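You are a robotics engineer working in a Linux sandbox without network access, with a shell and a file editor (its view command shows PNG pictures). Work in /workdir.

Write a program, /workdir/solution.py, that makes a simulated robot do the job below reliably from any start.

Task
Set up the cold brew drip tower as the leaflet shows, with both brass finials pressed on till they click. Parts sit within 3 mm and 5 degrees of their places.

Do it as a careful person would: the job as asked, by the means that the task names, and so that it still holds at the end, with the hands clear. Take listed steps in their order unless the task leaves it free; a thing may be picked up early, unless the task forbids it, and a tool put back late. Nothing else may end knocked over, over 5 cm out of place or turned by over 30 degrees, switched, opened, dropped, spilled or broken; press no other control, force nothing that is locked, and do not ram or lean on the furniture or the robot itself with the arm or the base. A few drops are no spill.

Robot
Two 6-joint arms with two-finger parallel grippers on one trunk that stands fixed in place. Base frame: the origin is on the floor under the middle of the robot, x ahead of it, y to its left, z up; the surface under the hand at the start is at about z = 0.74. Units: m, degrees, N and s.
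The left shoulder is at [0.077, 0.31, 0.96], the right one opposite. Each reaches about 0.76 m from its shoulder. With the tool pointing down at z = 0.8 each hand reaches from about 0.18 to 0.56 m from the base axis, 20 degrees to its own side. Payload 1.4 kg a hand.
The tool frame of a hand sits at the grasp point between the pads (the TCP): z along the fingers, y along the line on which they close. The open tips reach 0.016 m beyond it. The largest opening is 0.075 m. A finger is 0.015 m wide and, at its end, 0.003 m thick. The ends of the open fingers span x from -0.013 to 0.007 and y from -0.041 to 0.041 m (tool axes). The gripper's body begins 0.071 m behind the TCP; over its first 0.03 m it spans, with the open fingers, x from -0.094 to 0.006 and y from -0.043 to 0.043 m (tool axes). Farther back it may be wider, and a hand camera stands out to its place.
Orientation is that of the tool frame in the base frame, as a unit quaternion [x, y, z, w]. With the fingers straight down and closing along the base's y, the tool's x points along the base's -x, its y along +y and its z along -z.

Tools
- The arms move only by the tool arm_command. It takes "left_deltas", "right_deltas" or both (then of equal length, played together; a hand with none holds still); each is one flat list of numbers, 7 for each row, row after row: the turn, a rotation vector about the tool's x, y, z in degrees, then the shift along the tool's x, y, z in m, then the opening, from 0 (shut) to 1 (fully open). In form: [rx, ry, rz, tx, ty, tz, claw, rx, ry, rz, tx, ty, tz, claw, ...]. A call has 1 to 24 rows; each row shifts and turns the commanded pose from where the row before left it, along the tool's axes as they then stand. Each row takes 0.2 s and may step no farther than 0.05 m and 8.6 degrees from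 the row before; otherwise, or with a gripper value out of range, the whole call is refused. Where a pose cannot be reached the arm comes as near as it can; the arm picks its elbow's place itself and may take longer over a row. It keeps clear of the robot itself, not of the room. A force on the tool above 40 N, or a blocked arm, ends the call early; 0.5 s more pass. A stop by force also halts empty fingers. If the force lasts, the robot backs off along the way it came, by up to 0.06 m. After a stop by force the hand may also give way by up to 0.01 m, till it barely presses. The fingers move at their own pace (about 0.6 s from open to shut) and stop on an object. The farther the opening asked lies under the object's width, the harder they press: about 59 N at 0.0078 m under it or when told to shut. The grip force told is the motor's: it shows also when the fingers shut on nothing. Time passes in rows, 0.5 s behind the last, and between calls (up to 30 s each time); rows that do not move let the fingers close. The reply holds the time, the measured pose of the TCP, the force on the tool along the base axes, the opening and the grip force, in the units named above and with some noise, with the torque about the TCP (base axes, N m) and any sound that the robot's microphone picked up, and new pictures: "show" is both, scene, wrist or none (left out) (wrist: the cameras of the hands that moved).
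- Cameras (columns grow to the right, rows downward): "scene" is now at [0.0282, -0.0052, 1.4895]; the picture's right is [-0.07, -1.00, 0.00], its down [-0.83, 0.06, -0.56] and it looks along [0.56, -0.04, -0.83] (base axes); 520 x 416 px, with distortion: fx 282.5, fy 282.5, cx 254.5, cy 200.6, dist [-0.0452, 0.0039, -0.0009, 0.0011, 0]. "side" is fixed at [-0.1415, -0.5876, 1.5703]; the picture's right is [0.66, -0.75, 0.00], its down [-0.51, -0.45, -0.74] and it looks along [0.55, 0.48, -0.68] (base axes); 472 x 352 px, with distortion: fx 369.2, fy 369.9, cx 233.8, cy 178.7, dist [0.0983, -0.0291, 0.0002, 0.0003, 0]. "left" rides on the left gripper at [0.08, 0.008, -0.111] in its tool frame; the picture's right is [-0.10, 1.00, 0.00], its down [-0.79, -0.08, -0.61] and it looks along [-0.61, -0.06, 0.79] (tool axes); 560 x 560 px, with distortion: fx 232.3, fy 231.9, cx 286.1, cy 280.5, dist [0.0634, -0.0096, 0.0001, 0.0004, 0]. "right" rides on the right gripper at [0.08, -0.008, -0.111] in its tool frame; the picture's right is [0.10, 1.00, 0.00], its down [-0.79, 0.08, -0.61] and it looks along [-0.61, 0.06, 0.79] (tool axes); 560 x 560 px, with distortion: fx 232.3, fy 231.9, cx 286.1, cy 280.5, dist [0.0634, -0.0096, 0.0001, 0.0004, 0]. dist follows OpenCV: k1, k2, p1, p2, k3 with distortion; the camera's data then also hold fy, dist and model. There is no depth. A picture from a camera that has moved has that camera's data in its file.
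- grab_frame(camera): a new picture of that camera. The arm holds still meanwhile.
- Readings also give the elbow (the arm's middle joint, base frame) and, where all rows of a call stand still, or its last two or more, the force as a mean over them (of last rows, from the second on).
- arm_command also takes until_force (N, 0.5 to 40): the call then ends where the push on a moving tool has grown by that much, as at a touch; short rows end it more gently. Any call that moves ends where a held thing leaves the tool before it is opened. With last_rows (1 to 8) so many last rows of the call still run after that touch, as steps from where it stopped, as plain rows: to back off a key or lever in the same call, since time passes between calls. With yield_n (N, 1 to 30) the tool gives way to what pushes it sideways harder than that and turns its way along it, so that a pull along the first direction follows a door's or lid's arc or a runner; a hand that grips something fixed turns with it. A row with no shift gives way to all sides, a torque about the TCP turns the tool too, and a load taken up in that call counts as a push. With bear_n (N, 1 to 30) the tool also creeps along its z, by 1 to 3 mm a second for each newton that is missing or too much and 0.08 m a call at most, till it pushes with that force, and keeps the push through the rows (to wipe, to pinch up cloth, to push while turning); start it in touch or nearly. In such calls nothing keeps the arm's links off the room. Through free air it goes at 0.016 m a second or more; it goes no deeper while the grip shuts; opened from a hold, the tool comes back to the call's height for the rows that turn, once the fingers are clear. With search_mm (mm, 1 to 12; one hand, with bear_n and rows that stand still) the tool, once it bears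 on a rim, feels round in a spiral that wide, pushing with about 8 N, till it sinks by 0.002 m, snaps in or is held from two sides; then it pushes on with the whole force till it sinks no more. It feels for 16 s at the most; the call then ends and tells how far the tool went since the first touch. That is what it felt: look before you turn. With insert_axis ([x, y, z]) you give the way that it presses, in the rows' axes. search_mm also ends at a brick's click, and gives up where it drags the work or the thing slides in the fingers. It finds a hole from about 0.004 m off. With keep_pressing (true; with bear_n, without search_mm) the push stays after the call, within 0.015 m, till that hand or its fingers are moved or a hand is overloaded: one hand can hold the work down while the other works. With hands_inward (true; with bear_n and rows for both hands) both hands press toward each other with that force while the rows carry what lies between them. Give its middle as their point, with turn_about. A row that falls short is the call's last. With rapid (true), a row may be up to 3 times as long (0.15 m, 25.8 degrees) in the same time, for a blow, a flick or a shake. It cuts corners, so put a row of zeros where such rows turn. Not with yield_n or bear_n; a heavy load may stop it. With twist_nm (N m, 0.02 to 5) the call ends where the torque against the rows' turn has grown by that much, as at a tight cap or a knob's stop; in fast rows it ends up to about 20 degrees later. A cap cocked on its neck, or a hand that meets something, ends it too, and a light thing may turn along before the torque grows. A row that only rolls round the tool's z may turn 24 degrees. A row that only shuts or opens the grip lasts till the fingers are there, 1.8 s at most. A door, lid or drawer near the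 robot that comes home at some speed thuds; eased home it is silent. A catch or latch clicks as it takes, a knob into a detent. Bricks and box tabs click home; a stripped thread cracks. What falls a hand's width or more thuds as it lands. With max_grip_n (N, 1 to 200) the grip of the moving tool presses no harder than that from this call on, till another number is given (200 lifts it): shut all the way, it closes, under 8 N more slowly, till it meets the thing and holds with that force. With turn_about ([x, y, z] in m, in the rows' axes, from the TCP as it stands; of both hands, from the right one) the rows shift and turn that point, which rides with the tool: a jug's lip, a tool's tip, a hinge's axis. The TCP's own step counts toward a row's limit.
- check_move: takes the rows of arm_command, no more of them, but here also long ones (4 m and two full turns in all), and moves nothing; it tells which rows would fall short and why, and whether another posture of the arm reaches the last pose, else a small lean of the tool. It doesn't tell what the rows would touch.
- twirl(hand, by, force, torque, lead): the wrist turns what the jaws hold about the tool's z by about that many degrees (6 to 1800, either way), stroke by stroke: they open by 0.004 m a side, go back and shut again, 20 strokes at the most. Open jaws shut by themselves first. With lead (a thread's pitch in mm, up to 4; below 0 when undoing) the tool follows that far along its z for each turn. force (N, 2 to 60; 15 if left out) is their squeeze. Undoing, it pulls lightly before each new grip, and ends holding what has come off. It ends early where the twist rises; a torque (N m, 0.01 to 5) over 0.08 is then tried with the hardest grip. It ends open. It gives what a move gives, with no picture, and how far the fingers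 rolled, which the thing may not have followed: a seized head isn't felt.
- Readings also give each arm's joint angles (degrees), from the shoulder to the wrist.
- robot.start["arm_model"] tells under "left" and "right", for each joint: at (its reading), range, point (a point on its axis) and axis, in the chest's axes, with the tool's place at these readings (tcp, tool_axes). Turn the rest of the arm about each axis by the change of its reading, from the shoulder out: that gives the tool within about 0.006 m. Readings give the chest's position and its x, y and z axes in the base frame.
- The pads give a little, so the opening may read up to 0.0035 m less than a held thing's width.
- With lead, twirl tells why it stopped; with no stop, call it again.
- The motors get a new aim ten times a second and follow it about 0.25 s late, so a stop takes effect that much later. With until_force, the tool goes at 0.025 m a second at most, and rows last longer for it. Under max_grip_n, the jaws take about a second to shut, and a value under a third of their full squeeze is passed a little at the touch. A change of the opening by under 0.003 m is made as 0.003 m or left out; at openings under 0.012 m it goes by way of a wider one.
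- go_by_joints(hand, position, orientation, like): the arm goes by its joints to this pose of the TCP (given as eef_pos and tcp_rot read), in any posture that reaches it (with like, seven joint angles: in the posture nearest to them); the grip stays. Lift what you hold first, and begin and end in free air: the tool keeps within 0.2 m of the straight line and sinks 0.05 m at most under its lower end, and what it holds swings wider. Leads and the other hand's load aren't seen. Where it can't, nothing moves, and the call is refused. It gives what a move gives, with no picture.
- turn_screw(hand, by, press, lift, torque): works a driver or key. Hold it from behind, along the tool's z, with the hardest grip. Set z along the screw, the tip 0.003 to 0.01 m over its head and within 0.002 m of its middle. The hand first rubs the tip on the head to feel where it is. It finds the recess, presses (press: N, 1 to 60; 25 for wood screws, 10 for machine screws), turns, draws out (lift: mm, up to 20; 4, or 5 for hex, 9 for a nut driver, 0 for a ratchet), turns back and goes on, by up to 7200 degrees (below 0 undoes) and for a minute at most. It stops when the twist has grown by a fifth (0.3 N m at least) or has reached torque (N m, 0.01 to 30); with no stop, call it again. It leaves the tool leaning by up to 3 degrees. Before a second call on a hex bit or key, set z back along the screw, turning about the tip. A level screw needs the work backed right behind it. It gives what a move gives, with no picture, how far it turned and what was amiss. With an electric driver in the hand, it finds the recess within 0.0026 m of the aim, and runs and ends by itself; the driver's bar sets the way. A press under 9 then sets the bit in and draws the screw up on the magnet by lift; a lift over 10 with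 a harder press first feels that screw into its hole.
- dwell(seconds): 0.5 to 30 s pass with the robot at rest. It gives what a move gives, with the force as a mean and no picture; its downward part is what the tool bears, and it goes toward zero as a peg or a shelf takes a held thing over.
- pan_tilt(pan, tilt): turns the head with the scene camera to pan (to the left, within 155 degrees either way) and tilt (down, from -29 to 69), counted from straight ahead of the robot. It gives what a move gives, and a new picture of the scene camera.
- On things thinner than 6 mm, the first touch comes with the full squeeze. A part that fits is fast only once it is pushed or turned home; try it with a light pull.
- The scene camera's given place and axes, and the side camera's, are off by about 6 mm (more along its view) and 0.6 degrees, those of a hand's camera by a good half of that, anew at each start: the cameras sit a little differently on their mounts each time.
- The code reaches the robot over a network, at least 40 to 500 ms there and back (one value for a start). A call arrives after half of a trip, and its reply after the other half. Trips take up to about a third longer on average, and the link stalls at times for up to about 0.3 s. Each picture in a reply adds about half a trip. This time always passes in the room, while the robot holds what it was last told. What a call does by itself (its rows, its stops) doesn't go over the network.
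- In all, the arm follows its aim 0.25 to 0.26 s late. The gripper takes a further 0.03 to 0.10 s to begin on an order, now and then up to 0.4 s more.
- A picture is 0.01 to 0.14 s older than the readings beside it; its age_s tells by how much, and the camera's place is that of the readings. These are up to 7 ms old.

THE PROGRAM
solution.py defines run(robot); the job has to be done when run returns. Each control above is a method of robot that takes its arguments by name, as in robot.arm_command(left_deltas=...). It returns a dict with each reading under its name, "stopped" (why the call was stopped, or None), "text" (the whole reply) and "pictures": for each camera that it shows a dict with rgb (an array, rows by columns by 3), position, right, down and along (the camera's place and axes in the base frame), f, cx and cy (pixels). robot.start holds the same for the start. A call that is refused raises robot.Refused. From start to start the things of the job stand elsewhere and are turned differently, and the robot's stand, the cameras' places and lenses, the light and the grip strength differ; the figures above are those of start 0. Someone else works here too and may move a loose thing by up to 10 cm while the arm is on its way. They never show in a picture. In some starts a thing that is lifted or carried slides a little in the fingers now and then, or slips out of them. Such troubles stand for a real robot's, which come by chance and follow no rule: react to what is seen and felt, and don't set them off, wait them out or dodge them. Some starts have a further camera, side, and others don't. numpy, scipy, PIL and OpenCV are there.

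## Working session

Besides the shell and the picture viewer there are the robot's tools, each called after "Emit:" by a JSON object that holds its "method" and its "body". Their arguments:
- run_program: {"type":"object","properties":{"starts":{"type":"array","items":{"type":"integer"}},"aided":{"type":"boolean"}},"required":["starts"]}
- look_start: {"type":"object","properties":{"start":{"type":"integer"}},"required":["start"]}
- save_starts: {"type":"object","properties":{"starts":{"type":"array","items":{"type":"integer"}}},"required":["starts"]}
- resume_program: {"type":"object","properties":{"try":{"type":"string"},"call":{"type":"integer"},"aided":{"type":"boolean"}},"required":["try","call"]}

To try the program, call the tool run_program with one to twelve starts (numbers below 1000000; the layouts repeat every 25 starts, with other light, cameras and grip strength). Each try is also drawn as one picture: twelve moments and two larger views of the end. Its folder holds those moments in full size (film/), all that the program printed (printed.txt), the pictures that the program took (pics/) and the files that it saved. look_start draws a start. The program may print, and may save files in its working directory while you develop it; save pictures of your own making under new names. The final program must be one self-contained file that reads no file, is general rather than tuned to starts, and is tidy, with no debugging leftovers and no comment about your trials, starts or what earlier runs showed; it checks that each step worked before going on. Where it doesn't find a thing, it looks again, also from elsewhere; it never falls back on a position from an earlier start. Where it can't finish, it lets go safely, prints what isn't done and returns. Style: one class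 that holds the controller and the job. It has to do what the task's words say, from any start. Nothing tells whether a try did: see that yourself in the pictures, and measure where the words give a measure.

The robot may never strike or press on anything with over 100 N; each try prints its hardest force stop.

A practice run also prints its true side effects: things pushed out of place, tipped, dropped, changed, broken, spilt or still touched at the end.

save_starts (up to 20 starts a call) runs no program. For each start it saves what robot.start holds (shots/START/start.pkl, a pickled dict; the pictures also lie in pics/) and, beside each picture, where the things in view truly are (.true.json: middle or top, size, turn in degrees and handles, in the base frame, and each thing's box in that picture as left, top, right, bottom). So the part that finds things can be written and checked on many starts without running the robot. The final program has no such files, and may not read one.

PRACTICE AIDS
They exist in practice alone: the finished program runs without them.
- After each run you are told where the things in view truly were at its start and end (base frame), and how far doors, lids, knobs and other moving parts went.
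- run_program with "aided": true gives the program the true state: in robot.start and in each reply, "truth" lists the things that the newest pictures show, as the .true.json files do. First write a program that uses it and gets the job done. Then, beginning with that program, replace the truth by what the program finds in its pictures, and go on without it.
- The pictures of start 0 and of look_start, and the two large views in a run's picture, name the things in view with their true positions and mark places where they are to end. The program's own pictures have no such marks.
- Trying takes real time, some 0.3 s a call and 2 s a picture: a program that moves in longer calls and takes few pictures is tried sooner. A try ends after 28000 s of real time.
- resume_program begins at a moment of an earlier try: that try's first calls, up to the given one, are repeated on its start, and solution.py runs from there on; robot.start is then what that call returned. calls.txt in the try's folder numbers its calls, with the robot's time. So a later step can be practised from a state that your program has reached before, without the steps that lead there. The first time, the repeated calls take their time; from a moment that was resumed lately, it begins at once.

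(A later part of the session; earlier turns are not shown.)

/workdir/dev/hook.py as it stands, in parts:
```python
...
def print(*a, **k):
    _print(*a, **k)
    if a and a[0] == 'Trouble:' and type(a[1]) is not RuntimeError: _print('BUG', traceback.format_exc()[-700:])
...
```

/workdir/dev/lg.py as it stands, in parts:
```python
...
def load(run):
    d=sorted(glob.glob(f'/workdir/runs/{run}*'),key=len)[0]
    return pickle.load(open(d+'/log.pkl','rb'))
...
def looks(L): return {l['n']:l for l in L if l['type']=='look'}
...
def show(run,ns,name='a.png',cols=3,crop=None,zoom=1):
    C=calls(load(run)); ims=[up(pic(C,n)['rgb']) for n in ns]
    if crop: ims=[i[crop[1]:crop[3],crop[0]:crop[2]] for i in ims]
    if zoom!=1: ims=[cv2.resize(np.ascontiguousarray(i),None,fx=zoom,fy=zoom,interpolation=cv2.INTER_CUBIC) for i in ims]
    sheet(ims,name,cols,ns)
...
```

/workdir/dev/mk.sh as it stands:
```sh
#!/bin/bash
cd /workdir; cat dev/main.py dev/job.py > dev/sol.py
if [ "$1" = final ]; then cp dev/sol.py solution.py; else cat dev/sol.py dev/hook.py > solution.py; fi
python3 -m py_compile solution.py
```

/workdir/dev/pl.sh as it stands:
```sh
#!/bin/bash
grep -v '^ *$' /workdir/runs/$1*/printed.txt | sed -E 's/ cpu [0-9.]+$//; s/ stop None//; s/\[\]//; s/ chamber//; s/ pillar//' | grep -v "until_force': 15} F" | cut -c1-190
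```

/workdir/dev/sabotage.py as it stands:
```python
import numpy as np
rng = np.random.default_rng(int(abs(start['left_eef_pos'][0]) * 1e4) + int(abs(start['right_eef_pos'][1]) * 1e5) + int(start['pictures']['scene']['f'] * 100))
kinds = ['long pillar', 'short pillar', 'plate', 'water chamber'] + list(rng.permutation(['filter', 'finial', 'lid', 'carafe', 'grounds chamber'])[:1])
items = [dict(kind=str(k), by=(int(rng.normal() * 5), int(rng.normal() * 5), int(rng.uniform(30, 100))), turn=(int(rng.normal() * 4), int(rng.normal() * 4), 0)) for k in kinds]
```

```bash
cd /workdir; mv dev/sabotage.py dev/sabotage_022.txt; cp dev/job.py dev/job_022.py; cp dev/main.py dev/main_022.py; dev/mk.sh final; wc -l solution.py; ls runs | tail -8
```

```text
1756 solution.py
021_start46
021_start48
021_start57
022_start50
022_start51
022_start52
022_start53
022_start54
```

Emit:
{"method": "run_program", "body": {"starts": [82], "aided": true}}

```text
start 82: the program ran to its end; ended at 609 s after 428 calls; force stops 0; side effects: none; picture: runs/023_start82/film.png
truly, at the start (base frame, m): drip tower base middle [0.496, -0.02, 0.758], turned -89.0 degrees; long pillar middle [0.607, 0.328, 0.812], turned -90.0 degrees; long pillar middle [0.608, 0.268, 0.812], turned -90.0 degrees; holder plate middle [0.398, 0.237, 0.761], turned -90.0 degrees; short pillar middle [0.608, 0.208, 0.8], turned -90.0 degrees; short pillar middle [0.609, 0.148, 0.8], turned -90.0 degrees; holder plate middle [0.513, 0.237, 0.761], turned -90.0 degrees; small carafe middle [0.582, -0.33, 0.786], turned -86.0 degrees; grounds chamber middle [0.479, -0.211, 0.774], turned -86.0 degrees; stem filter middle [0.484, -0.296, 0.783], turned -86.0 degrees; water chamber middle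 [0.574, -0.21, 0.803], turned -86.0 degrees; chamber lid middle [0.49, -0.379, 0.76], turned -86.0 degrees; brass finial middle [0.407, -0.256, 0.758], turned -86.0 degrees; brass finial middle [0.412, -0.336, 0.758], turned -86.0 degrees; tower glass tray middle [0.504, -0.29, 0.762], turned -86.0 degrees; tower frame tray middle [0.493, 0.237, 0.748], turned -90.0 degrees
truly, at the end (base frame, m): drip tower base middle [0.496, -0.02, 0.758], turned -89.0 degrees; long pillar middle [0.495, 0.055, 0.83], turned -123.0 degrees; long pillar middle [0.497, -0.095, 0.83], turned -128.0 degrees; holder plate middle [0.496, -0.02, 0.982], turned -89.0 degrees; short pillar middle [0.498, -0.095, 0.943], turned -125.0 degrees; short pillar middle [0.495, 0.055, 0.943], turned -100.0 degrees; holder plate middle [0.496, -0.02, 0.882], turned -89.0 degrees; small carafe middle [0.497, -0.019, 0.804], turned -52.0 degrees; grounds chamber middle [0.497, -0.019, 0.891], turned -66.0 degrees; stem filter middle [0.496, -0.019, 0.904], turned -58.0 degrees; water chamber middle [0.497, -0.019, 1.006], turned -63.0 degrees; chamber lid middle [0.496, -0.02, 1.072], turned -42.0 degrees; brass finial middle [0.495, 0.055, 1.002], turned -51.0 degrees; brass finial middle [0.498, -0.095, 1.002], turned -48.0 degrees; tower glass tray middle [0.504, -0.29, 0.762], turned -86.0 degrees; tower frame tray middle [0.493, 0.237, 0.748], turned -90.0 degrees
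```

```bash
cd /workdir; dev/mk.sh; python3 dev/sumry.py 022_start50 022_start52 | cut -c1-220; cat dev/lg.py
```

```text
022_start50  caR40:6 caR25:9 loL45:6 loL60:11 loL75:24 plL28:6 plL15:12 grR40:13 fiR40:18 shL45:6 shL35:12 shL-60:3 shL-50:8 shL-70:11 snaps 0
      DROPPED #27 {'kind': 'carafe', 'by': (-5, 4, 87), 'turn': (5, 3, 0)}
     #27 Trouble: test drop
        search 186 candidates worth 0.67 mean 0.71 cpu 5 495 -352 744
      FOUND #37 carafe 6 at 491 -351 786 tilt 0 top toward -170 worth 0.67 seated False | true ([0.492, -0.355, 0.786], 0, -93.0) rel -1 2 0
      DROPPED #78 {'kind': 'long pillar', 'by': (-4, -9, 53), 'turn': (-1, -1, 0)}
     #78 Trouble: test drop
        search 149 candidates worth 0.63 mean 0.67 cpu 5 542 242 757
      FOUND #89 long pillar 1 at 522 177 756 tilt 90 top toward -107 worth 0.63 seated False | true ([0.521, 0.175, 0.756], 90, 163.0) rel 0 -0 -0
      DROPPED #191 {'kind': 'plate', 'by': (-9, 5, 61), 'turn': (-4, 0, 0)}
     #191 Trouble: test drop
        search 88 candidates worth 0.76 mean 0.78 cpu 8 456 241 756
      FOUND #203 plate 5 at 456 241 761 tilt 0 top toward 126 worth 0.76 seated False | true ([0.455, 0.237, 0.761], 0, -96.0) rel 0 1 -0
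      DROPPED #329 {'kind': 'short pillar', 'by': (-3, 6, 93), 'turn': (2, 2, 0)}
     #329 Trouble: test drop
        search 97 candidates worth 0.77 mean 0.82 cpu 4 546 208 757
      FOUND #339 short pillar 2 at 496 232 756 tilt 90 top toward 155 worth 0.77 seated False | true ([0.494, 0.23, 0.756], 90, -115.0) rel 0 0 -0
     #377 Trouble: the hand does not get to the short pillar
     #387 Trouble: the plate is not where it should be
        search 8 candidates worth 0.72 mean 0.74 cpu 1 358 241 755
        search 62 candidates worth 0.68 mean 0.69 cpu 6 358 241 756
        search 38 candidates worth 0.78 mean 0.81 cpu 4 359 241 755
      FOUND #409 plate 4 at 358 241 760 tilt 0 top toward -147 worth 0.47 seated False | true ([0.358, 0.238, 0.761], 0, -93.0) rel -0 1 -1
     #438 Trouble: no clear way for the left hand
     #438 Trouble: no clear way for the left hand
     #438 Trouble: no clear way for the left hand
     #438 Trouble: no clear way for the left hand
     #442 Trouble: no clear way for the left hand
     #443 Trouble: no clear way for the left hand
      Not done: plate, finial, finial, water chamber, lid
     #444 Trouble: no clear way for the left hand
      #150 long pillar 1 slid [-0.2 -0.  -0.1] [ 0.   2.2 -0. ]
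022_start52  caR40:4 caR55:6 caR30:9 loL45:8 loL60:11 loL-50:19 plL28:6 plL35:11 grR40:13 fiR45:18 shL45:10 shL50:37 shR50:19 shL70:93 shR40:63 shL45:91 snaps 0
     #16 Trouble: the carafe is not where it should be
        search 186 candidates worth 0.71 mean 0.76 cpu 5 561 -256 744
      FOUND #23 carafe 6 at 561 -256 786 tilt 0 top toward 172 worth 0.71 seated False | true ([0.561, -0.258, 0.786], 0, -90.0) rel 2 1 0
      DROPPED #38 {'kind': 'carafe', 'by': (-5, 1, 86), 'turn': (3, 0, 0)}
     #38 Trouble: test drop
        search 186 candidates worth 0.68 mean 0.73 cpu 5 541 -270 745
      FOUND #48 carafe 6 at 542 -270 786 tilt 0 top toward 158 worth 0.68 seated False | true ([0.541, -0.272, 0.786], 0, -82.0) rel 2 1 0
      DROPPED #90 {'kind': 'long pillar', 'by': (-3, 7, 38), 'turn': (4, 2, 0)}
     #90 Trouble: test drop
        search 97 candidates worth 0.58 mean 0.61 cpu 3 621 337 755
        search 32 candidates worth 0.50 mean 0.54 cpu 1 619 337 758
      FOUND #104 long pillar 1 at 560 369 755 tilt 90 top toward 153 worth 0.58 seated False | true ([0.563, 0.366, 0.756], 90, 62.0) rel -1 2 -1
      DROPPED #195 {'kind': 'plate', 'by': (-6, -1, 61), 'turn': (2, 3, 0)}
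     #195 Trouble: test drop
        search 82 candidates worth 0.75 mean 0.77 cpu 7 519 278 756
      FOUND #206 plate 5 at 519 278 761 tilt 0 top toward 90 worth 0.75 seated False | true ([0.52, 0.275, 0.761], 0, -89.0) rel -0 1 -0
      DROPPED #330 {'kind': 'short pillar', 'by': (4, -4, 82), 'turn': (4, -5, 0)}
     #330 Trouble: test drop
        search 71 candidates worth 0.38 mean 0.78 cpu 3 621 184 744
        search 19 candidates worth 0.29 mean 0.31 cpu 1 659 213 755
        search 123 candidates worth 0.52 mean 0.93 cpu 5 617 192 735
      FOUND #348 short pillar 2 at 620 190 791 tilt 3 top toward -33 worth 0.52 seated False | true ([0.621, 0.187, 0.8], 0, -90.0) rel -0 1 -9
      GONE #378 ['short pillar 2']
      GONE #378 ['short pillar 2']
        search 95 candidates worth 0.45 mean 0.48 cpu 4 483 141 754
        search 43 candidates worth 0.43 mean 0.62 cpu 2 526 -41 880
        search 17 candidates worth 0.31 mean 0.33 cpu 1 443 -35 989
        search 121 candidates worth 0.45 mean 0.49 cpu 4 457 137 752
        search 95 candidates worth 0.46 mean 0.52 cpu 3 457 137 748
        search 95 candidates worth 0.30 mean 0.42 cpu 3 520 106 763
        search 82 candidates worth 0.31 mean 0.33 cpu 3 622 314 761
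        search 95 candidates worth 0.28 mean 0.29 cpu 3 657 187 756
        search 30 candidates worth 0.26 mean 0.28 cpu 2 569 37 970
        search 30 candidates worth 0.34 mean 0.37 cpu 1 442 117 763
        search 43 candidates worth 0.38 mean 0.47 cpu 2 576 329 737
        search 43 candidates worth 0.16 mean 0.18 cpu 2 743 -31 749
        search 43 candidates worth 0.25 mean 0.27 cpu 2 659 274 757
      FOUND #442 short pillar 2 at 525 -42 935 tilt 2 top toward -142 worth 0.43 seated False | true ([0.525, -0.046, 0.943], 0, -141.0) rel 1 3 -8
     #450 Trouble: the short pillar is not where it should be
        search 17 candidates worth 0.39 mean 0.67 cpu 1 518 -47 872
        search 30 candidates worth 0.44 mean 0.63 cpu 1 524 -42 888
        search 95 candidates worth 0.25 mean 0.27 cpu 3 592 -110 770
        search 82 candidates worth 0.29 mean 0.44 cpu 2 524 -42 763
        search 69 candidates worth 0.32 mean 0.34 cpu 3 462 -122 752
        search 30 candidates worth 0.41 mean 0.86 cpu 2 527 -44 886
        search 56 candidates worth 0.30 mean 0.33 cpu 2 471 127 760
        search 30 candidates worth 0.55 mean 0.81 cpu 2 523 -45 885
      FOUND #495 short pillar 2 at 524 -44 941 tilt 1 top toward 54 worth 0.55 seated False | true ([0.525, -0.046, 0.943], 0, -141.0) rel 0 0 -2
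     #509 Trouble: the short pillar is not where it should be
        search 32 candidates worth 0.32 mean 0.37 cpu 2 490 19 911
        search 32 candidates worth 0.33 mean 0.38 cpu 1 703 -160 769
        search 45 candidates worth 0.00 mean 0.00 cpu 0 
        search 32 candidates worth 0.32 mean 0.35 cpu 2 485 -12 942
        search 97 candidates worth 0.35 mean 0.41 cpu 3 625 -126 745
        search 84 candidates worth 0.32 mean 0.37 cpu 2 628 -125 741
        search 97 candidates worth 0.48 mean 0.65 cpu 3 696 -116 758
        search 32 candidates worth 0.31 mean 0.35 cpu 2 492 31 937
        search 58 candidates worth 0.35 mean 0.41 cpu 2 472 -9 743
        search 19 candidates worth 0.40 mean 0.43 cpu 1 589 -150 867
        search 58 candidates worth 0.35 mean 0.48 cpu 2 632 154 762
        search 45 candidates worth 0.44 mean 0.49 cpu 2 438 -68 758
        search 45 candidates worth 0.38 mean 0.42 cpu 2 716 -99 748
        search 45 candidates worth 0.33 mean 0.35 cpu 2 380 -179 757
        search 32 candidates worth 0.46 mean 0.53 cpu 1 461 126 747
        search 45 candidates worth 0.44 mean 0.48 cpu 2 711 -153 755
        search 32 candidates worth 0.26 mean 0.28 cpu 1 512 141 904
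     #579 Trouble: the short pillar is not to be found
        search 45 candidates worth 0.36 mean 0.47 cpu 2 500 -1 912
        search 32 candidates worth 0.36 mean 0.39 cpu 1 722 -108 741
        search 58 candidates worth 0.00 mean 0.00 cpu 0 
        search 19 candidates worth 0.14 mean 0.15 cpu 1 322 517 764
        search 32 candidates worth 0.29 mean 0.32 cpu 2 486 -15 951
        search 97 candidates worth 0.32 mean 0.35 cpu 3 467 41 769
        search 84 candidates worth 0.31 mean 0.40 cpu 2 614 -124 745
        search 71 candidates worth 0.32 mean 0.35 cpu 2 447 -102 751
        search 32 candidates worth 0.28 mean 0.32 cpu 2 501 35 932
        search 58 candidates worth 0.35 mean 0.39 cpu 2 466 40 770
        search 32 candidates worth 0.48 mean 0.60 cpu 2 582 -175 778
        search 58 candidates worth 0.33 mean 0.35 cpu 2 516 -59 901
        search 71 candidates worth 0.39 mean 0.43 cpu 2 718 -94 748
        search 45 candidates worth 0.43 mean 0.50 cpu 1 470 -67 746
        search 32 candidates worth 0.32 mean 0.34 cpu 1 719 -147 754
        search 45 candidates worth 0.31 mean 0.34 cpu 2 380 -180 757
        search 32 candidates worth 0.40 mean 0.46 cpu 1 460 136 747
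        search 32 candidates worth 0.31 mean 0.35 cpu 1 576 131 748
     #659 Trouble: the short pillar is not to be found
        search 32 candidates worth 0.31 mean 0.34 cpu 2 520 -138 912
        search 19 candidates worth 0.36 mean 0.41 cpu 1 428 75 814
        search 19 candidates worth 0.36 mean 0.40 cpu 1 470 -143 796
        search 32 candidates worth 0.36 mean 0.40 cpu 1 757 -100 759
        search 45 candidates worth 0.00 mean 0.00 cpu 0 
        search 32 candidates worth 0.38 mean 0.41 cpu 2 607 -1 949
        search 97 candidates worth 0.32 mean 0.35 cpu 3 476 -70 767
        search 84 candidates worth 0.31 mean 0.38 cpu 2 633 -124 737
        search 84 candidates worth 0.52 mean 0.81 cpu 3 536 -51 888
      FOUND #694 short pillar 3 at 533 -42 943 tilt 11 top toward 109 worth 0.52 seated False | true ([0.275, 0.407, 1.012], 54, -69.0) rel 259 -451 -69
      REST #695 618 250 744 tilt 0 cost 0
     #715 Trouble: the short pillar is not where it should be
        search 19 candidates worth 0.24 mean 0.25 cpu 1 467 -43 885
        search 32 candidates worth 0.34 mean 0.36 cpu 2 506 4 933
        search 97 candidates worth 0.32 mean 0.35 cpu 3 454 -96 745
        search 84 candidates worth 0.31 mean 0.40 cpu 2 716 -103 751
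        search 84 candidates worth 0.32 mean 0.34 cpu 3 513 -45 874
        search 32 candidates worth 0.25 mean 0.27 cpu 2 499 37 915
        search 58 candidates worth 0.33 mean 0.37 cpu 2 454 116 762
        search 19 candidates worth 0.38 mean 0.41 cpu 1 592 -251 886
        search 71 candidates worth 0.33 mean 0.36 cpu 2 502 142 754
        search 71 candidates worth 0.45 mean 0.49 cpu 2 709 -174 742
        search 45 candidates worth 0.39 mean 0.43 cpu 2 527 -45 890
        search 32 candidates worth 0.33 mean 0.36 cpu 1 704 -98 746
        search 45 candidates worth 0.28 mean 0.31 cpu 2 374 -117 747
        search 32 candidates worth 0.30 mean 0.33 cpu 1 347 167 750
        search 19 candidates worth 0.25 mean 0.26 cpu 1 577 141 760
     #799 Trouble: the short pillar is not to be found
        search 32 candidates worth 0.25 mean 0.27 cpu 2 470 -63 903
        search 19 candidates worth 0.33 mean 0.42 cpu 1 542 -155 794
        search 32 candidates worth 0.28 mean 0.30 cpu 2 494 31 934
        search 97 candidates worth 0.33 mean 0.36 cpu 3 479 -96 744
        search 84 candidates worth 0.31 mean 0.39 cpu 3 712 -125 737
        search 71 candidates worth 0.25 mean 0.27 cpu 3 561 -105 761
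        search 32 candidates worth 0.27 mean 0.29 cpu 2 501 34 922
        search 58 candidates worth 0.33 mean 0.36 cpu 2 442 142 774
        search 32 candidates worth 0.41 mean 0.51 cpu 2 578 -182 781
        search 71 candidates worth 0.36 mean 0.41 cpu 2 486 139 750
        search 71 candidates worth 0.45 mean 0.49 cpu 2 708 -175 742
        search 45 candidates worth 0.41 mean 0.46 cpu 2 507 -41 889
        search 32 candidates worth 0.31 mean 0.35 cpu 1 689 -89 758
        search 45 candidates worth 0.27 mean 0.30 cpu 2 377 -286 739
        search 32 candidates worth 0.33 mean 0.35 cpu 2 452 -36 757
        search 19 candidates worth 0.24 mean 0.26 cpu 1 577 141 760
      FOUND #888 short pillar 3 at 530 -38 940 tilt 13 top toward 116 worth 0.40 seated False | true ([0.622, 0.246, 0.8], 0, -92.0) rel -92 -287 140
     #891 Trouble: the short pillar is not where it should be
        search 19 candidates worth 0.26 mean 0.31 cpu 1 492 29 909
        search 32 candidates worth 0.32 mean 0.35 cpu 2 493 35 937
        search 97 candidates worth 0.32 mean 0.35 cpu 3 463 29 782
        search 84 candidates worth 0.31 mean 0.40 cpu 2 708 -119 742
        search 71 candidates worth 0.23 mean 0.25 cpu 3 531 -109 771
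        search 32 candidates worth 0.26 mean 0.29 cpu 2 521 113 886
        search 58 candidates worth 0.31 mean 0.35 cpu 2 471 128 760
        search 32 candidates worth 0.36 mean 0.39 cpu 2 589 -257 886
        search 58 candidates worth 0.37 mean 0.41 cpu 2 517 144 760
        search 71 candidates worth 0.45 mean 0.49 cpu 2 709 -174 742
        search 45 candidates worth 0.41 mean 0.45 cpu 2 530 -40 902
        search 32 candidates worth 0.26 mean 0.29 cpu 1 714 -159 749
        search 45 candidates worth 0.26 mean 0.29 cpu 2 377 -282 738
        search 32 candidates worth 0.32 mean 0.35 cpu 1 483 139 749
        search 32 candidates worth 0.27 mean 0.29 cpu 1 658 241 755
     #974 Trouble: the short pillar is not to be found
        search 19 candidates worth 0.26 mean 0.31 cpu 1 493 29 907
        search 32 candidates worth 0.29 mean 0.31 cpu 2 493 34 937
        search 97 candidates worth 0.30 mean 0.32 cpu 3 478 -69 760
        search 84 candidates worth 0.29 mean 0.32 cpu 2 514 -108 778
        search 71 candidates worth 0.25 mean 0.28 cpu 3 565 -105 761
        search 32 candidates worth 0.24 mean 0.30 cpu 2 491 28 909
        search 58 candidates worth 0.31 mean 0.35 cpu 2 522 139 745
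        search 32 candidates worth 0.37 mean 0.40 cpu 2 589 -255 885
        search 58 candidates worth 0.35 mean 0.39 cpu 2 516 141 754
        search 71 candidates worth 0.46 mean 0.50 cpu 3 708 -174 741
        search 45 candidates worth 0.36 mean 0.41 cpu 2 541 -46 885
        search 32 candidates worth 0.29 mean 0.32 cpu 1 682 -88 758
        search 45 candidates worth 0.29 mean 0.32 cpu 2 374 -118 749
        search 32 candidates worth 0.30 mean 0.33 cpu 1 448 123 756
        search 32 candidates worth 0.24 mean 0.26 cpu 1 619 164 757
     #1057 Trouble: the short pillar is not to be found
        search 19 candidates worth 0.26 mean 0.31 cpu 1 490 30 908
        search 32 candidates worth 0.30 mean 0.33 cpu 2 497 32 926
        search 97 candidates worth 0.31 mean 0.34 cpu 3 474 -68 768
        search 84 candidates worth 0.30 mean 0.38 cpu 2 713 -126 736
        search 71 candidates worth 0.26 mean 0.28 cpu 3 559 -105 762
        search 32 candidates worth 0.26 mean 0.28 cpu 2 505 26 890
        search 58 candidates worth 0.32 mean 0.36 cpu 3 521 139 745
        search 32 candidates worth 0.36 mean 0.39 cpu 2 590 -256 885
        search 58 candidates worth 0.40 mean 0.45 cpu 2 516 147 767
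        search 71 candidates worth 0.45 mean 0.50 cpu 3 709 -174 741
        search 45 candidates worth 0.37 mean 0.41 cpu 2 533 -43 893
        search 32 candidates worth 0.24 mean 0.27 cpu 2 695 -111 749
        search 45 candidates worth 0.32 mean 0.35 cpu 2 376 -285 742
        search 32 candidates worth 0.31 mean 0.34 cpu 2 462 139 747
        search 32 candidates worth 0.23 mean 0.25 cpu 1 624 164 757
     #1140 Trouble: the short pillar is not to be found
      Not done: short pillar, short pillar, plate, finial, finial, water chamber, lid
import sys,pickle; sys.path.insert(0,'/workdir/dev')
import numpy as np, cv2
from util import sheet, up
from sol import *
np.set_printoptions(precision=1,suppress=True,linewidth=200)
import glob
def load(run):
    d=sorted(glob.glob(f'/workdir/runs/{run}*'),key=len)[0]
    return pickle.load(open(d+'/log.pkl','rb'))
def calls(L): return {l['n']:l for l in L if l['type']=='call'}
def looks(L): return {l['n']:l for l in L if l['type']=='look'}
def pic(C,n): return list(C[n]['rep']['pictures'].values())[0]
def show(run,ns,name='a.png',cols=3,crop=None,zoom=1):
    C=calls(load(run)); ims=[up(pic(C,n)['rgb']) for n in ns]
    if crop: ims=[i[crop[1]:crop[3],crop[0]:crop[2]] for i in ims]
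    if zoom!=1: ims=[cv2.resize(np.ascontiguousarray(i),None,fx=zoom,fy=zoom,interpolation=cv2.INTER_CUBIC) for i in ims]
    sheet(ims,name,cols,ns)
def rd(rep,h): return pose(rep[h+'_eef_pos'],Rotation.from_quat(rep[h+'_tcp_rot']).as_matrix())
def trace(run,a,b):
    C=calls(load(run)); prev={}
    for n in sorted(C):
        c=C[n]; r=c['rep']
        if c['name']!='arm_command': continue
        h='left' if 'left_deltas' in c['kw'] else 'right'; T=rd(r,h)
        if a<=n<=b and h in prev:
            P=prev[h]; G=P.copy()
            for row in np.reshape(c['kw'][h+'_deltas'],(-1,7)): G=G@exp6(np.r_[row[3:6],row[:3]*DEG])
            print(n,h[0],{k:v for k,v in c['kw'].items() if 'delt' not in k and k!='insert_axis'},'cmd',(G[:3,3]-P[:3,3])/MM,'got',(T[:3,3]-P[:3,3])/MM,'rot',log6(inv(G)@T)[3:]/DEG,'F',r[h+'_force'],'j',r[h+'_joint angles'])
        prev[h]=T
def kind_of(name): return name if name in SHAPES else name.rsplit(' ',1)[0]
def scene(snap):
    N={k:node(k,T.copy(),None,SHAPES.get(kind_of(k))) for k,(p,T) in snap.items()}
    for k,(p,T) in snap.items(): N[k].parent=N[p] if p else None
    return N
def view_of(L,n,which='after'):
    l=looks(L)[n]; N=scene(l[which]); v=make_view(pic(calls(L),n),N[l['hand']+' camera']); mask_own_gripper(v,l['opening'])
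    return v,N,[t for t in N.values() if t.shape is not None],l
def draw(v,things,zoom=2,crop=None):
    im=cv2.resize(v.image.astype(np.uint8),None,fx=zoom,fy=zoom,interpolation=cv2.INTER_CUBIC)
    for s in edge_samples(v,things,things,4.0):
        for u in s.uv: cv2.circle(im,tuple(np.round((u+.5)*zoom-.5).astype(int)),1,(0,255,0),-1)
    im=up(im[::1]) if im.shape[0]==560 else (im[::-1,::-1] if v.size[0]==560 else im)
    return im[crop[1]*zoom:crop[3]*zoom,crop[0]*zoom:crop[2]*zoom] if crop else im
def overlay(run,ns,name='a.png',cols=2,zoom=2,crop=None,which='after'):
    L=load(run); sheet([draw(*view_of(L,n,which)[::2],zoom,crop) for n in ns],name,cols,ns)
def score(cases,shape,scale=0.6):
    tot=cnt=0
    for v,N,things,name in cases:
        p=N[name]; probe=node('probe',np.eye(4),p,shape)
        for s in edge_samples(v,[probe],[t for t in things if t is not p],1.5):
            find_edges(s,3); edge_equations(s,[],scale); tot+=s.match.sum(); cnt+=len(s.match)
    return tot/max(cnt,1)
def heads(L):
    C=calls(L); out={}
    for l in L:
        if l['type']=='head': out[l['n']]=(make_view(pic(C,l['n']),node('head',l['camera'])),l)
    return out
```

```bash
cd /workdir; dev/pl.sh 022_start52 | sed -n '/#330/,/#450/p' | grep -v search | cut -c1-170 | head -90; python3 -c "
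import sys; sys.path.insert(0,'dev')
from lg import *
L=load('022_start52'); ns=[n for n in looks(L) if 331<=n<=350]; print(ns); show('022_start52',ns[:6],'a.png',3)
"
```

```text
  #330 t542.6 left {'max_grip_n': 200} F [-1.1, 0.8, -1.2] open 0.0 grip 39.0 
DROPPED #330 {'kind': 'short', 'by': (4, -4, 82), 'turn': (4, -5, 0)}
Trouble: test drop
  #331 t543.6 left {'max_grip_n': 6} F [-1.0, 1.0, -1.2] open 0.0 grip 39.0 
  #332 t544.6 left {} F [-1.0, 0.0, -0.5] open 4.0 grip 0.0 
  #333 t546.0 left {} F [0.5, 0.4, 0.4] open 46.3 grip 0.2 
REVIEW #334 lost ['short 2']
 #338 look l scene 0.75 dhand 1.3 1.3 -0.4 short 2 m 0.00/0
 #340 look l scene 0.72 dhand -0.3 0.1 0.6 short 2 m 0.00/0
 #342 look l scene 0.86 dhand -1.8 -0.1 1.1 short 2 m 0.00/0
 #344 look l scene 0.70 dhand -0.1 -1.0 -0.1 short 2 m 0.00/0
 #346 look l scene 0.76 dhand 1.3 0.7 -1.0 short 2 m 0.00/0
 #348 look l scene 0.74 dhand 0.0 0.3 0.6 short 2 m 0.00/0
FOUND #348 short 2 at 620 190 791 tilt 3 top toward -33 worth 0.52 seated False | true ([0.621, 0.187, 0.8], 0, -90.0) rel -0 1 -9
PLAN #348 t584.1 short 3 left pitch 50 at 0 0 80 az 13->-38 to seat cost 15.8
 #350 look l scene 0.81 dhand 1.1 1.6 0.1 short 3 m 0.86/89
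 #352 look l scene 0.77 dhand -1.3 0.0 -0.2 short 3 m 0.85/91
 #354 look l scene 0.81 dhand 0.2 -0.2 0.2 short 3 m 0.86/122
  #356 t612.4 left {'max_grip_n': 200} F [-3.1, 1.4, 1.9] open 22.6 grip 54.5 
 #358 look l scene 0.74 dhand 0.2 -1.8 -0.9 short 3 m 0.88/108 slid -0.5 0.0 0.7 -0.9 -0.0 1.0
 #361 look l scene 0.66 dhand -1.4 0.7 -0.1 short 3 m 0.86/141 slid 0.0 -0.1 0.1 0.1 0.1 -0.1 at -2.2 -71.4 198.5 tilt 0.0 -0.2 | true mid -1 -72 foot 198 tilt 0
 #363 look l scene 0.66 dhand 0.6 0.3 -0.4 short 3 m 0.84/140 slid -0.0 0.0 -0.0 0.0 -0.1 -0.0 at 1.0 -77.1 166.2 tilt -0.4 0.4 | true mid 0 -77 foot 166 tilt 1
 #365 look l scene 0.70 dhand 0.8 -0.0 -0.2 short 3 m 0.85/139 slid 0.1 -0.0 0.0 0.0 -0.1 -0.0 at -1.4 -75.3 161.3 tilt 0.2 -0.0 | true mid -2 -75 foot 162 tilt 0
 #367 look l scene 0.68 dhand -0.5 0.0 0.3 short 3 m 0.86/139 slid -0.1 0.0 -0.0 0.0 0.0 -0.0 at -0.3 -75.3 166.6 tilt 0.1 0.1 | true mid -1 -75 foot 167 tilt 0
 #369 look l scene 0.70 dhand -0.1 -0.7 -0.1 short 3 m 0.84/138 slid -0.1 -0.0 -0.0 0.0 0.0 -0.0 at -0.3 -75.3 155.0 tilt 0.2 0.1 | true mid -1 -75 foot 155 tilt 0
 #371 look l scene 0.72 dhand 0.4 0.6 0.2 short 3 m 0.80/138 slid 0.1 0.0 0.0 0.0 -0.3 -0.0 at 0.8 -75.6 148.6 tilt -0.2 0.1 | true mid -1 -75 foot 149 tilt 0
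  #372 t637.4 left {'max_grip_n': 6} F [-2.7, 1.7, -0.6] open 23.1 grip 8.6 
  #373 t638.5 left {} F [-3.1, 2.7, -0.3] open 27.2 grip 0.0 
  #374 t639.7 left {} F [-0.8, 0.7, -0.9] open 46.1 grip 0.0 
 #376 look l scene 0.70 dhand -3.7 -1.5 0.5 short 3 m 0.81/156 at -0.2 -75.3 147.2 tilt -0.0 -0.2 | true mid -1 -76 foot 147 tilt 0
REVIEW #376 lost 
GONE #378 ['short 2']
GONE #378 ['short 2']
 #380 look l scene 0.75 dhand 0.8 1.8 0.7 short 3 m 0.88/7 at -0.4 -75.2 147.0 tilt -0.0 -0.0 | true mid -1 -76 foot 147 tilt 0
 #382 look l scene 0.74 dhand -0.9 0.8 0.0 short 3 m 0.86/17 at -0.1 -75.0 147.0 tilt -0.0 -0.0 | true mid -0 -76 foot 147 tilt 0
 #385 look r scene 0.83 dhand -0.9 1.4 0.3 short 3 m 0.91/95 at -0.1 -75.0 147.0 tilt 0.0 0.0 | true mid -1 -76 foot 147 tilt 0
 #388 look l scene 0.75 dhand -0.8 -0.1 0.3 short 3 m 0.84/93 at 0.0 -75.4 147.0 tilt -0.0 -0.1 | true mid -1 -76 foot 147 tilt 0
 #391 look r scene 0.82 dhand -0.5 0.6 0.4 short 3 m 0.91/98 at -0.1 -75.2 147.0 tilt 0.0 0.0 | true mid -1 -76 foot 147 tilt 0
 #394 look l scene 0.72 dhand -2.8 -0.6 1.6 short 3 m 0.82/105 at -0.1 -75.5 147.0 tilt -0.0 -0.1 | true mid -1 -76 foot 147 tilt 0
 #396 look l scene 0.75 dhand 1.1 0.5 0.1 short 3 m 0.75/31 at -0.2 -75.0 147.0 tilt -0.0 -0.0 | true mid -1 -76 foot 147 tilt 0
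 #398 look l scene 0.75 dhand -0.7 0.1 0.4 short 3 m 0.95/11 at -0.1 -75.0 147.0 tilt -0.0 -0.0 | true mid -0 -76 foot 147 tilt 0
 #400 look l scene 0.73 dhand -0.5 -0.5 1.6 short 3 m 0.76/72 at -0.2 -75.5 147.0 tilt -0.1 -0.1 | true mid -0 -76 foot 147 tilt 0
 #403 look r scene 0.81 dhand -0.5 -2.0 -0.4 short 3 m 0.00/0 at -0.2 -75.5 147.0 tilt -0.1 -0.1 | true mid -0 -76 foot 147 tilt 0
 #406 look l scene 0.69 dhand 1.0 -0.4 -0.2 short 3 m 0.93/4 at -0.2 -75.5 147.0 tilt -0.1 -0.1 | true mid -0 -76 foot 147 tilt 0
 #408 look l scene 0.77 dhand -1.2 -0.7 0.5 short 3 m 0.81/94 at -0.3 -75.6 147.2 tilt 0.0 0.0 | true mid -0 -76 foot 147 tilt 0
 #410 look l scene 0.82 dhand -1.1 0.5 2.1 short 3 m 0.00/0 at -0.3 -75.6 147.2 tilt 0.0 0.0 | true mid -0 -76 foot 147 tilt 0
 #412 look l scene 0.70 dhand -0.5 0.4 -0.7 short 3 m 0.94/2 at -0.3 -75.6 147.2 tilt 0.0 0.0 | true mid -0 -76 foot 147 tilt 0
 #414 look l scene 0.88 dhand -0.6 0.8 1.8 short 3 m 0.00/0 at -0.3 -75.6 147.2 tilt 0.0 0.0 | true mid -0 -76 foot 147 tilt 0
 #416 look l scene 0.70 dhand 0.6 -0.2 0.2 short 3 m 0.83/39 at 0.3 -75.2 146.9 tilt 0.0 -0.0 | true mid -0 -76 foot 147 tilt 0
 #418 look l scene 0.73 dhand 0.3 0.1 0.1 short 3 m 0.81/80 at -0.2 -75.3 147.0 tilt -0.0 -0.0 | true mid -0 -76 foot 147 tilt 0
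 #421 look r scene 0.85 dhand -0.7 1.5 -0.2 short 3 m 0.91/155 at -0.4 -75.4 147.0 tilt 0.1 -0.1 | true mid -0 -76 foot 147 tilt 0
 #424 look l scene 0.74 dhand -0.6 0.7 0.3 short 3 m 0.00/0 at -0.4 -75.4 147.0 tilt 0.1 -0.1 | true mid -0 -76 foot 147 tilt 0
 #427 look r scene 0.86 dhand 0.6 0.8 -0.2 short 3 m 0.93/171 at -0.3 -75.4 147.0 tilt 0.0 -0.1 | true mid -0 -76 foot 147 tilt 0
 #430 look l scene 0.70 dhand 0.6 0.1 -0.7 short 3 m 0.00/0 at -0.3 -75.4 147.0 tilt 0.0 -0.1 | true mid -0 -76 foot 147 tilt 0
 #433 look r scene 0.78 dhand -0.7 1.5 -1.3 short 3 m 0.00/0 at -0.3 -75.4 147.0 tilt 0.0 -0.1 | true mid -1 -76 foot 147 tilt 0
 #436 look l scene 0.76 dhand -1.7 1.1 -0.1 short 3 m 0.00/0 at -0.3 -75.4 147.0 tilt 0.0 -0.1 | true mid -1 -76 foot 147 tilt 0
 #438 look l scene 0.70 dhand -0.9 0.6 0.5 short 3 m 0.84/57 at 0.1 -75.4 146.9 tilt -0.0 -0.0 | true mid -1 -76 foot 147 tilt 0
 #440 look l scene 0.87 dhand 0.9 -0.5 0.8 short 3 m 0.00/0 at 0.1 -75.4 146.9 tilt -0.0 -0.0 | true mid -1 -76 foot 147 tilt 0
 #442 look l scene 0.70 dhand -0.0 2.1 0.7 short 3 m 0.85/36 at -0.0 -75.0 147.0 tilt -0.0 -0.0 | true mid -0 -76 foot 147 tilt 0
FOUND #442 short 2 at 525 -42 935 tilt 2 top toward -142 worth 0.43 seated False | true ([0.525, -0.046, 0.943], 0, -141.0) rel 1 3 -8
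PLAN #442 t845.0 short 2 right pitch 50 at 0 0 70 az 88->42 to seat cost 25.2
 #446 look r scene 0.80 dhand 1.4 0.3 0.2 short 2 m 0.68/32 at -0.1 -73.9 138.8 tilt -0.1 -1.0 | true mid -1 -76 foot 147 tilt 0
 #448 look r scene 0.80 dhand -0.5 1.2 -0.0 short 2 m 0.69/66 at -0.1 -73.3 134.2 tilt 0.1 -0.9 | true mid -1 -76 foot 147 tilt 0
 #450 look r scene 0.81 dhand -0.0 -0.3 0.1 short 2 m 0.26/15 at -0.1 -73.2 134.2 tilt 0.1 -0.9 | true mid -1 -76 foot 147 tilt 0
[338, 340, 342, 344, 346, 348, 350]
```

View /workdir/v/a.png

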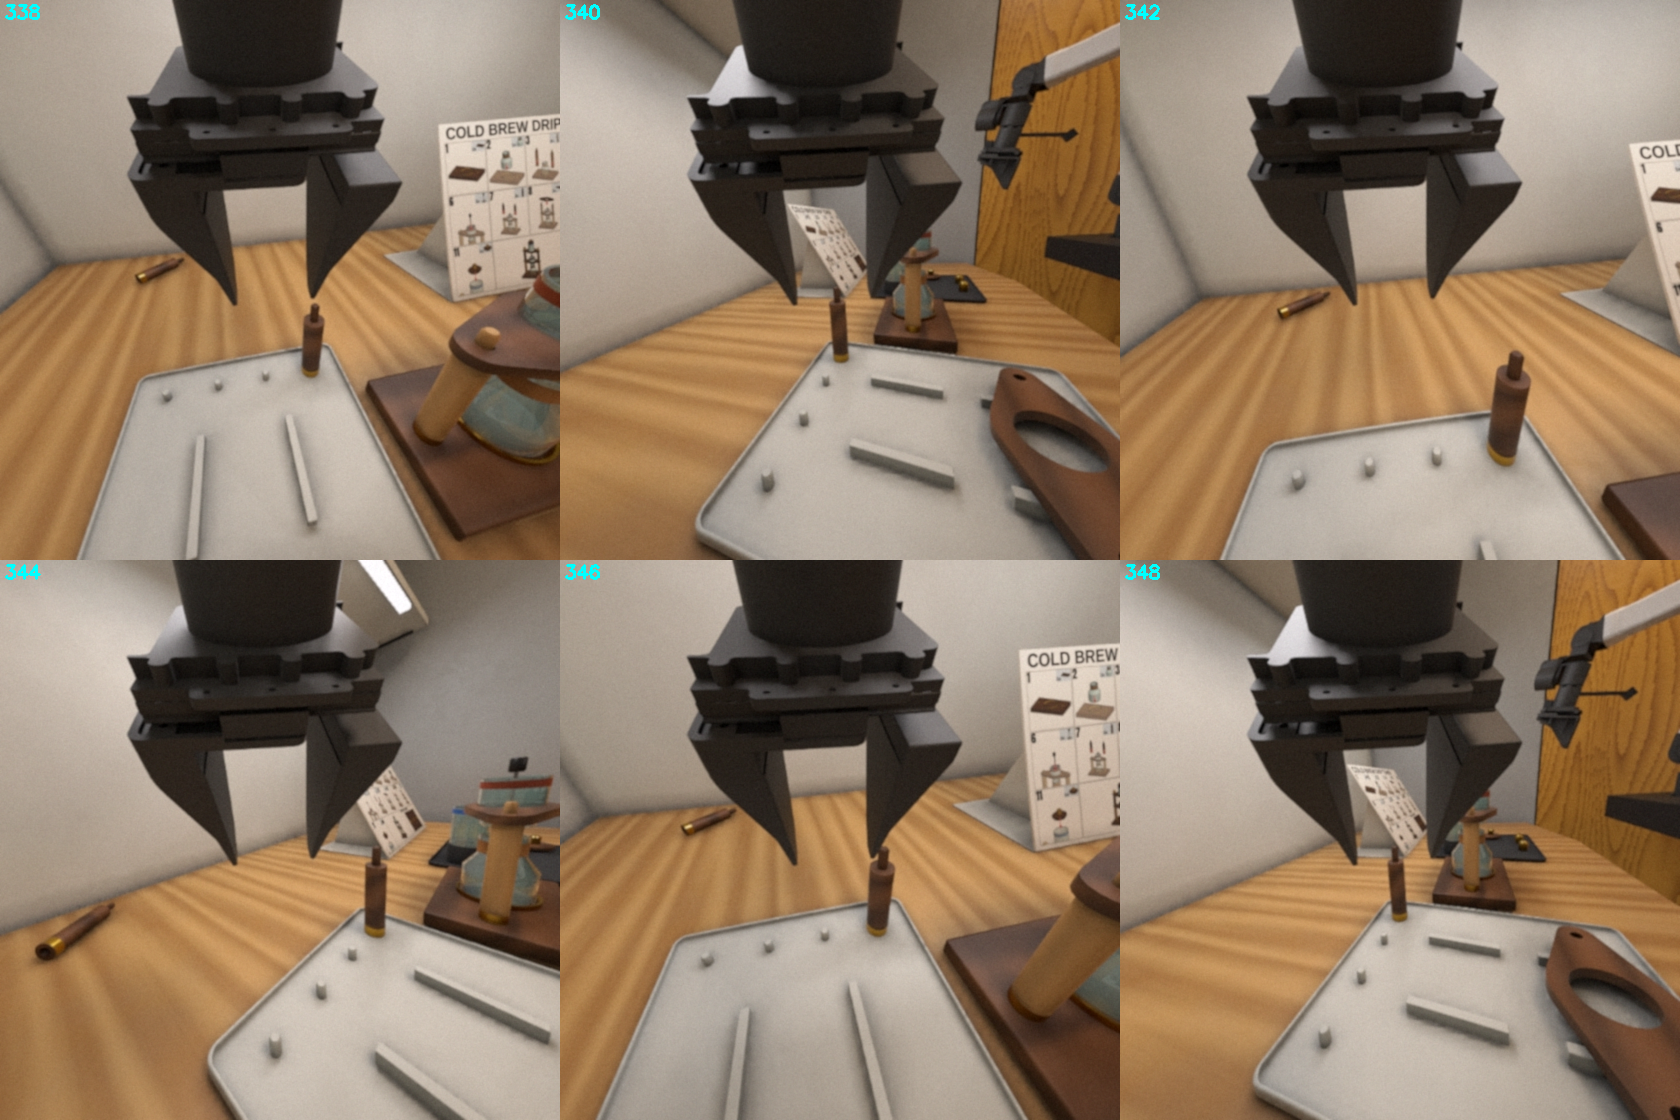

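```bash
cd /workdir; dev/pl.sh 022_start50 | sed -n '/#339/,$p' | grep -v search | cut -c1-170 | head -90; python3 -c "
import sys; sys.path.insert(0,'dev')
from lg import *
L=load('022_start50'); ns=[n for n in looks(L) if n>=360]; print(ns); show('022_start50',[n for n in ns if n<378][-3:]+ns[-3:],'a.png',3)
"
```

```text
 #339 look l scene 0.82 dhand 0.8 1.2 1.4 short 2 m 0.00/0
FOUND #339 short 2 at 496 232 756 tilt 90 top toward 155 worth 0.77 seated False | true ([0.494, 0.23, 0.756], 90, -115.0) rel 0 0 -0
PLAN #339 t578.2 short 3 left pitch 35 at 0 0 58 az -14->-50 to seat cost 2.7
 #341 look l scene 0.89 dhand -0.0 0.5 0.7 short 3 m 0.91/134
 #343 look l scene 0.88 dhand -0.3 -0.0 0.3 short 3 m 0.92/140
 #345 look l scene 0.89 dhand -0.1 0.1 0.0 short 3 m 0.94/167
  #347 t597.9 left {'max_grip_n': 200} F [-0.2, 0.6, 0.3] open 22.3 grip 59.3 
 #349 look l scene 0.88 dhand -0.6 -0.7 -0.2 short 3 m 0.92/95 slid -0.3 0.1 -0.1 -0.1 0.1 0.0
 #352 look l scene 0.78 dhand -0.1 0.5 -1.3 short 3 m 0.90/95 slid 0.0 -0.0 0.0 0.0 0.2 -0.0 at -2.0 -73.9 194.9 tilt 0.2 -0.7 | true mid -1 -76 foot 195 tilt 1
 #354 look l scene 0.80 dhand 0.2 -0.0 0.3 short 3 m 0.88/95 slid -0.0 -0.0 -0.0 0.0 0.0 -0.0 at 0.8 -74.7 163.6 tilt -0.1 0.0 | true mid 1 -76 foot 164 tilt 0
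 #356 look l scene 0.80 dhand -0.1 -0.0 -0.1 short 3 m 0.89/95 slid 0.0 0.0 0.0 -0.0 -0.0 0.0 at 0.4 -75.6 164.2 tilt -0.0 0.1 | true mid 1 -76 foot 164 tilt 0
 #358 look l scene 0.78 dhand 0.2 -0.1 0.0 short 3 m 0.87/96 slid -0.1 0.0 -0.0 0.0 -0.5 -0.0 at 0.8 -76.1 155.8 tilt -0.3 0.5 | true mid 1 -77 foot 156 tilt 0
 #360 look l scene 0.78 dhand -0.6 -0.6 0.7 short 3 m 0.87/96 slid 0.0 -0.0 0.0 0.0 0.0 -0.0 at 0.2 -75.6 152.7 tilt -0.1 0.3 | true mid 1 -76 foot 153 tilt 0
 #362 look l scene 0.80 dhand -0.2 -0.2 -0.1 short 3 m 0.87/95 slid -0.0 0.0 -0.0 -0.0 -0.1 0.0 at 0.3 -75.7 149.4 tilt -0.1 0.4 | true mid 1 -76 foot 150 tilt 0
 #364 look l scene 0.80 dhand 0.2 -0.2 -0.2 short 3 m 0.87/95 slid 0.1 -0.0 0.0 -0.1 0.6 0.0 at -0.1 -75.2 147.3 tilt 0.2 -0.1 | true mid 1 -76 foot 148 tilt 0
  #365 t627.0 left {'max_grip_n': 6} F [5.1, -4.4, 2.4] open 23.2 grip 9.9 
  #366 t628.4 left {} F [0.1, -0.4, 0.3] open 27.0 grip 0.0 
  #367 t629.7 left {} F [-2.2, 1.3, -0.6] open 46.1 grip 0.1 
 #369 look l scene 0.80 dhand -0.4 0.0 -0.8 short 3 m 0.87/144 at -0.1 -74.9 146.9 tilt -0.0 0.0 | true mid 1 -76 foot 147 tilt 0
REVIEW #369 lost 
PLAN #371 t635.7 short 2 left pitch -60 at 0 0 58 az -25->70 to seat cost 41.7
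 #373 look l scene 0.85 dhand 1.9 0.4 -0.7 short 2 m 0.90/135
 #375 look l scene 0.81 dhand -0.6 -0.4 0.6 short 2 m 0.88/125
 #377 look l scene 0.83 dhand 0.8 -1.3 -0.3 short 2 m 0.83/134
Trouble: the hand does not get to the short
REVIEW #381 lost 
PLAN #383 t659.1 short 2 left pitch -50 at 0 0 58 az -25->-140 to seat cost 44.2
 #385 look l scene 0.79 dhand -2.3 0.8 1.5 short 2 m 0.63/141
 #387 look l scene 0.65 dhand 1.1 -0.2 0.1 short 2 m 0.88/104
Trouble: the plate is not where it should be
REVIEW #388 lost ['plate 4']
 #392 look l scene 0.83 dhand -1.4 -0.2 -0.1 short 2 m 0.90/45
  #395 t690.4 right {} F [-1.3, -2.5, -0.8] open 36.0 grip 0.0 
 #396 look r scene 0.81 dhand -2.7 -1.4 0.8 short 2 m 0.83/103
 #399 look l scene 0.82 dhand 0.2 -0.3 2.0 short 2 m 0.90/45
  #402 t711.1 right {} F [-2.5, -3.1, -1.2] open 36.0 grip 0.1 
 #403 look r scene 0.82 dhand -0.1 0.1 0.6 short 2 m 0.82/99
 #406 look l scene 0.88 dhand -1.3 0.2 1.2 short 2 m 0.00/0
 #409 look r scene 0.80 dhand -2.3 0.2 -2.1 short 2 m 0.83/95
FOUND #409 plate 4 at 358 241 760 tilt 0 top toward -147 worth 0.47 seated False | true ([0.358, 0.238, 0.761], 0, -93.0) rel -0 1 -1
PLAN #409 t735.3 short 2 left pitch -70 at 0 0 58 az -25->80 to seat cost 45.0
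 #412 look l scene 0.83 dhand -1.8 0.2 1.8 short 2 m 0.90/121
 #414 look l scene 0.81 dhand 0.6 0.4 0.0 short 2 m 0.90/127
 #416 look l scene 0.79 dhand 0.7 -0.2 -0.3 short 2 m 0.82/140
  #418 t759.7 left {'max_grip_n': 200} F [-2.7, 0.4, 1.1] open 22.6 grip 59.0 
 #420 look l scene 0.76 dhand -0.3 -1.5 -0.9 short 2 m 0.83/107 slid -0.0 0.0 0.1 0.0 0.1 0.0
 #423 look l scene 0.76 dhand 0.3 2.2 -0.5 short 2 m 0.72/107 slid 0.1 0.1 -0.0 -0.0 0.1 -0.0 at 1.2 76.5 195.4 tilt -0.1 -0.6 | true mid 1 75 foot 195 tilt 1
 #425 look l scene 0.76 dhand -0.4 0.3 0.0 short 2 m 0.77/106 slid -0.0 -0.1 -0.0 0.1 0.0 0.1 at -0.8 75.5 165.2 tilt -0.0 -0.0 | true mid -0 74 foot 165 tilt 0
 #427 look l scene 0.75 dhand 0.1 0.4 -0.1 short 2 m 0.77/106 slid 0.0 0.0 0.0 0.0 0.0 0.0 at 0.6 75.0 164.2 tilt -0.1 0.1 | true mid 1 73 foot 164 tilt 0
 #429 look l scene 0.74 dhand 0.2 -0.4 0.5 short 2 m 0.76/106 slid 0.0 0.0 0.0 0.0 0.0 0.0 at -0.2 74.0 155.4 tilt 0.0 0.1 | true mid 0 73 foot 155 tilt 0
 #431 look l scene 0.71 dhand -1.2 -0.4 -0.2 short 2 m 0.72/108 slid 0.0 -0.1 0.0 0.1 0.2 0.1 at -0.3 74.0 150.2 tilt 0.1 0.2 | true mid 0 73 foot 150 tilt 0
 #433 look l scene 0.73 dhand -1.0 -0.2 0.2 short 2 m 0.71/108 slid -0.1 0.0 -0.1 -0.0 -0.3 -0.1 at -0.3 74.2 147.3 tilt 0.2 0.0 | true mid 0 73 foot 147 tilt 0
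  #434 t783.5 left {'max_grip_n': 6} F [-1.1, 0.1, 1.6] open 23.2 grip 9.6 
  #435 t784.8 left {} F [0.4, 0.0, 0.6] open 27.3 grip 0.0 
  #436 t786.1 left {} F [0.4, 0.1, 1.1] open 46.4 grip 0.1 
 #438 look l scene 0.72 dhand -0.5 -0.6 -0.2 short 2 m 0.67/114 at 0.2 74.6 147.0 tilt -0.1 -0.0 | true mid 0 73 foot 147 tilt 0
REVIEW #438 lost 
Trouble: no clear way for the left hand
REVIEW #439 lost 
Trouble: no clear way for the left hand
REVIEW #440 lost 
Trouble: no clear way for the left hand
REVIEW #441 lost 
Trouble: no clear way for the left hand
  #442 t794.8 left {} F [-1.9, -0.6, -1.2] open 46.4 grip 0.0 
REVIEW #442 lost 
Trouble: no clear way for the left hand
  #443 t795.8 left {} F [-0.1, -0.1, -0.2] open 46.4 grip 0.1 
REVIEW #443 lost 
Trouble: no clear way for the left hand
Not done: plate, finial, finial, water, lid
  #444 t796.9 left {} F [-1.3, -0.9, -1.5] open 46.4 grip 0.0 
Trouble: no clear way for the left hand
END
cpu 112 calls 444
[360, 362, 364, 369, 373, 375, 377, 385, 387, 392, 396, 399, 403, 406, 409, 412, 414, 416, 420, 423, 425, 427, 429, 431, 433, 438]
```

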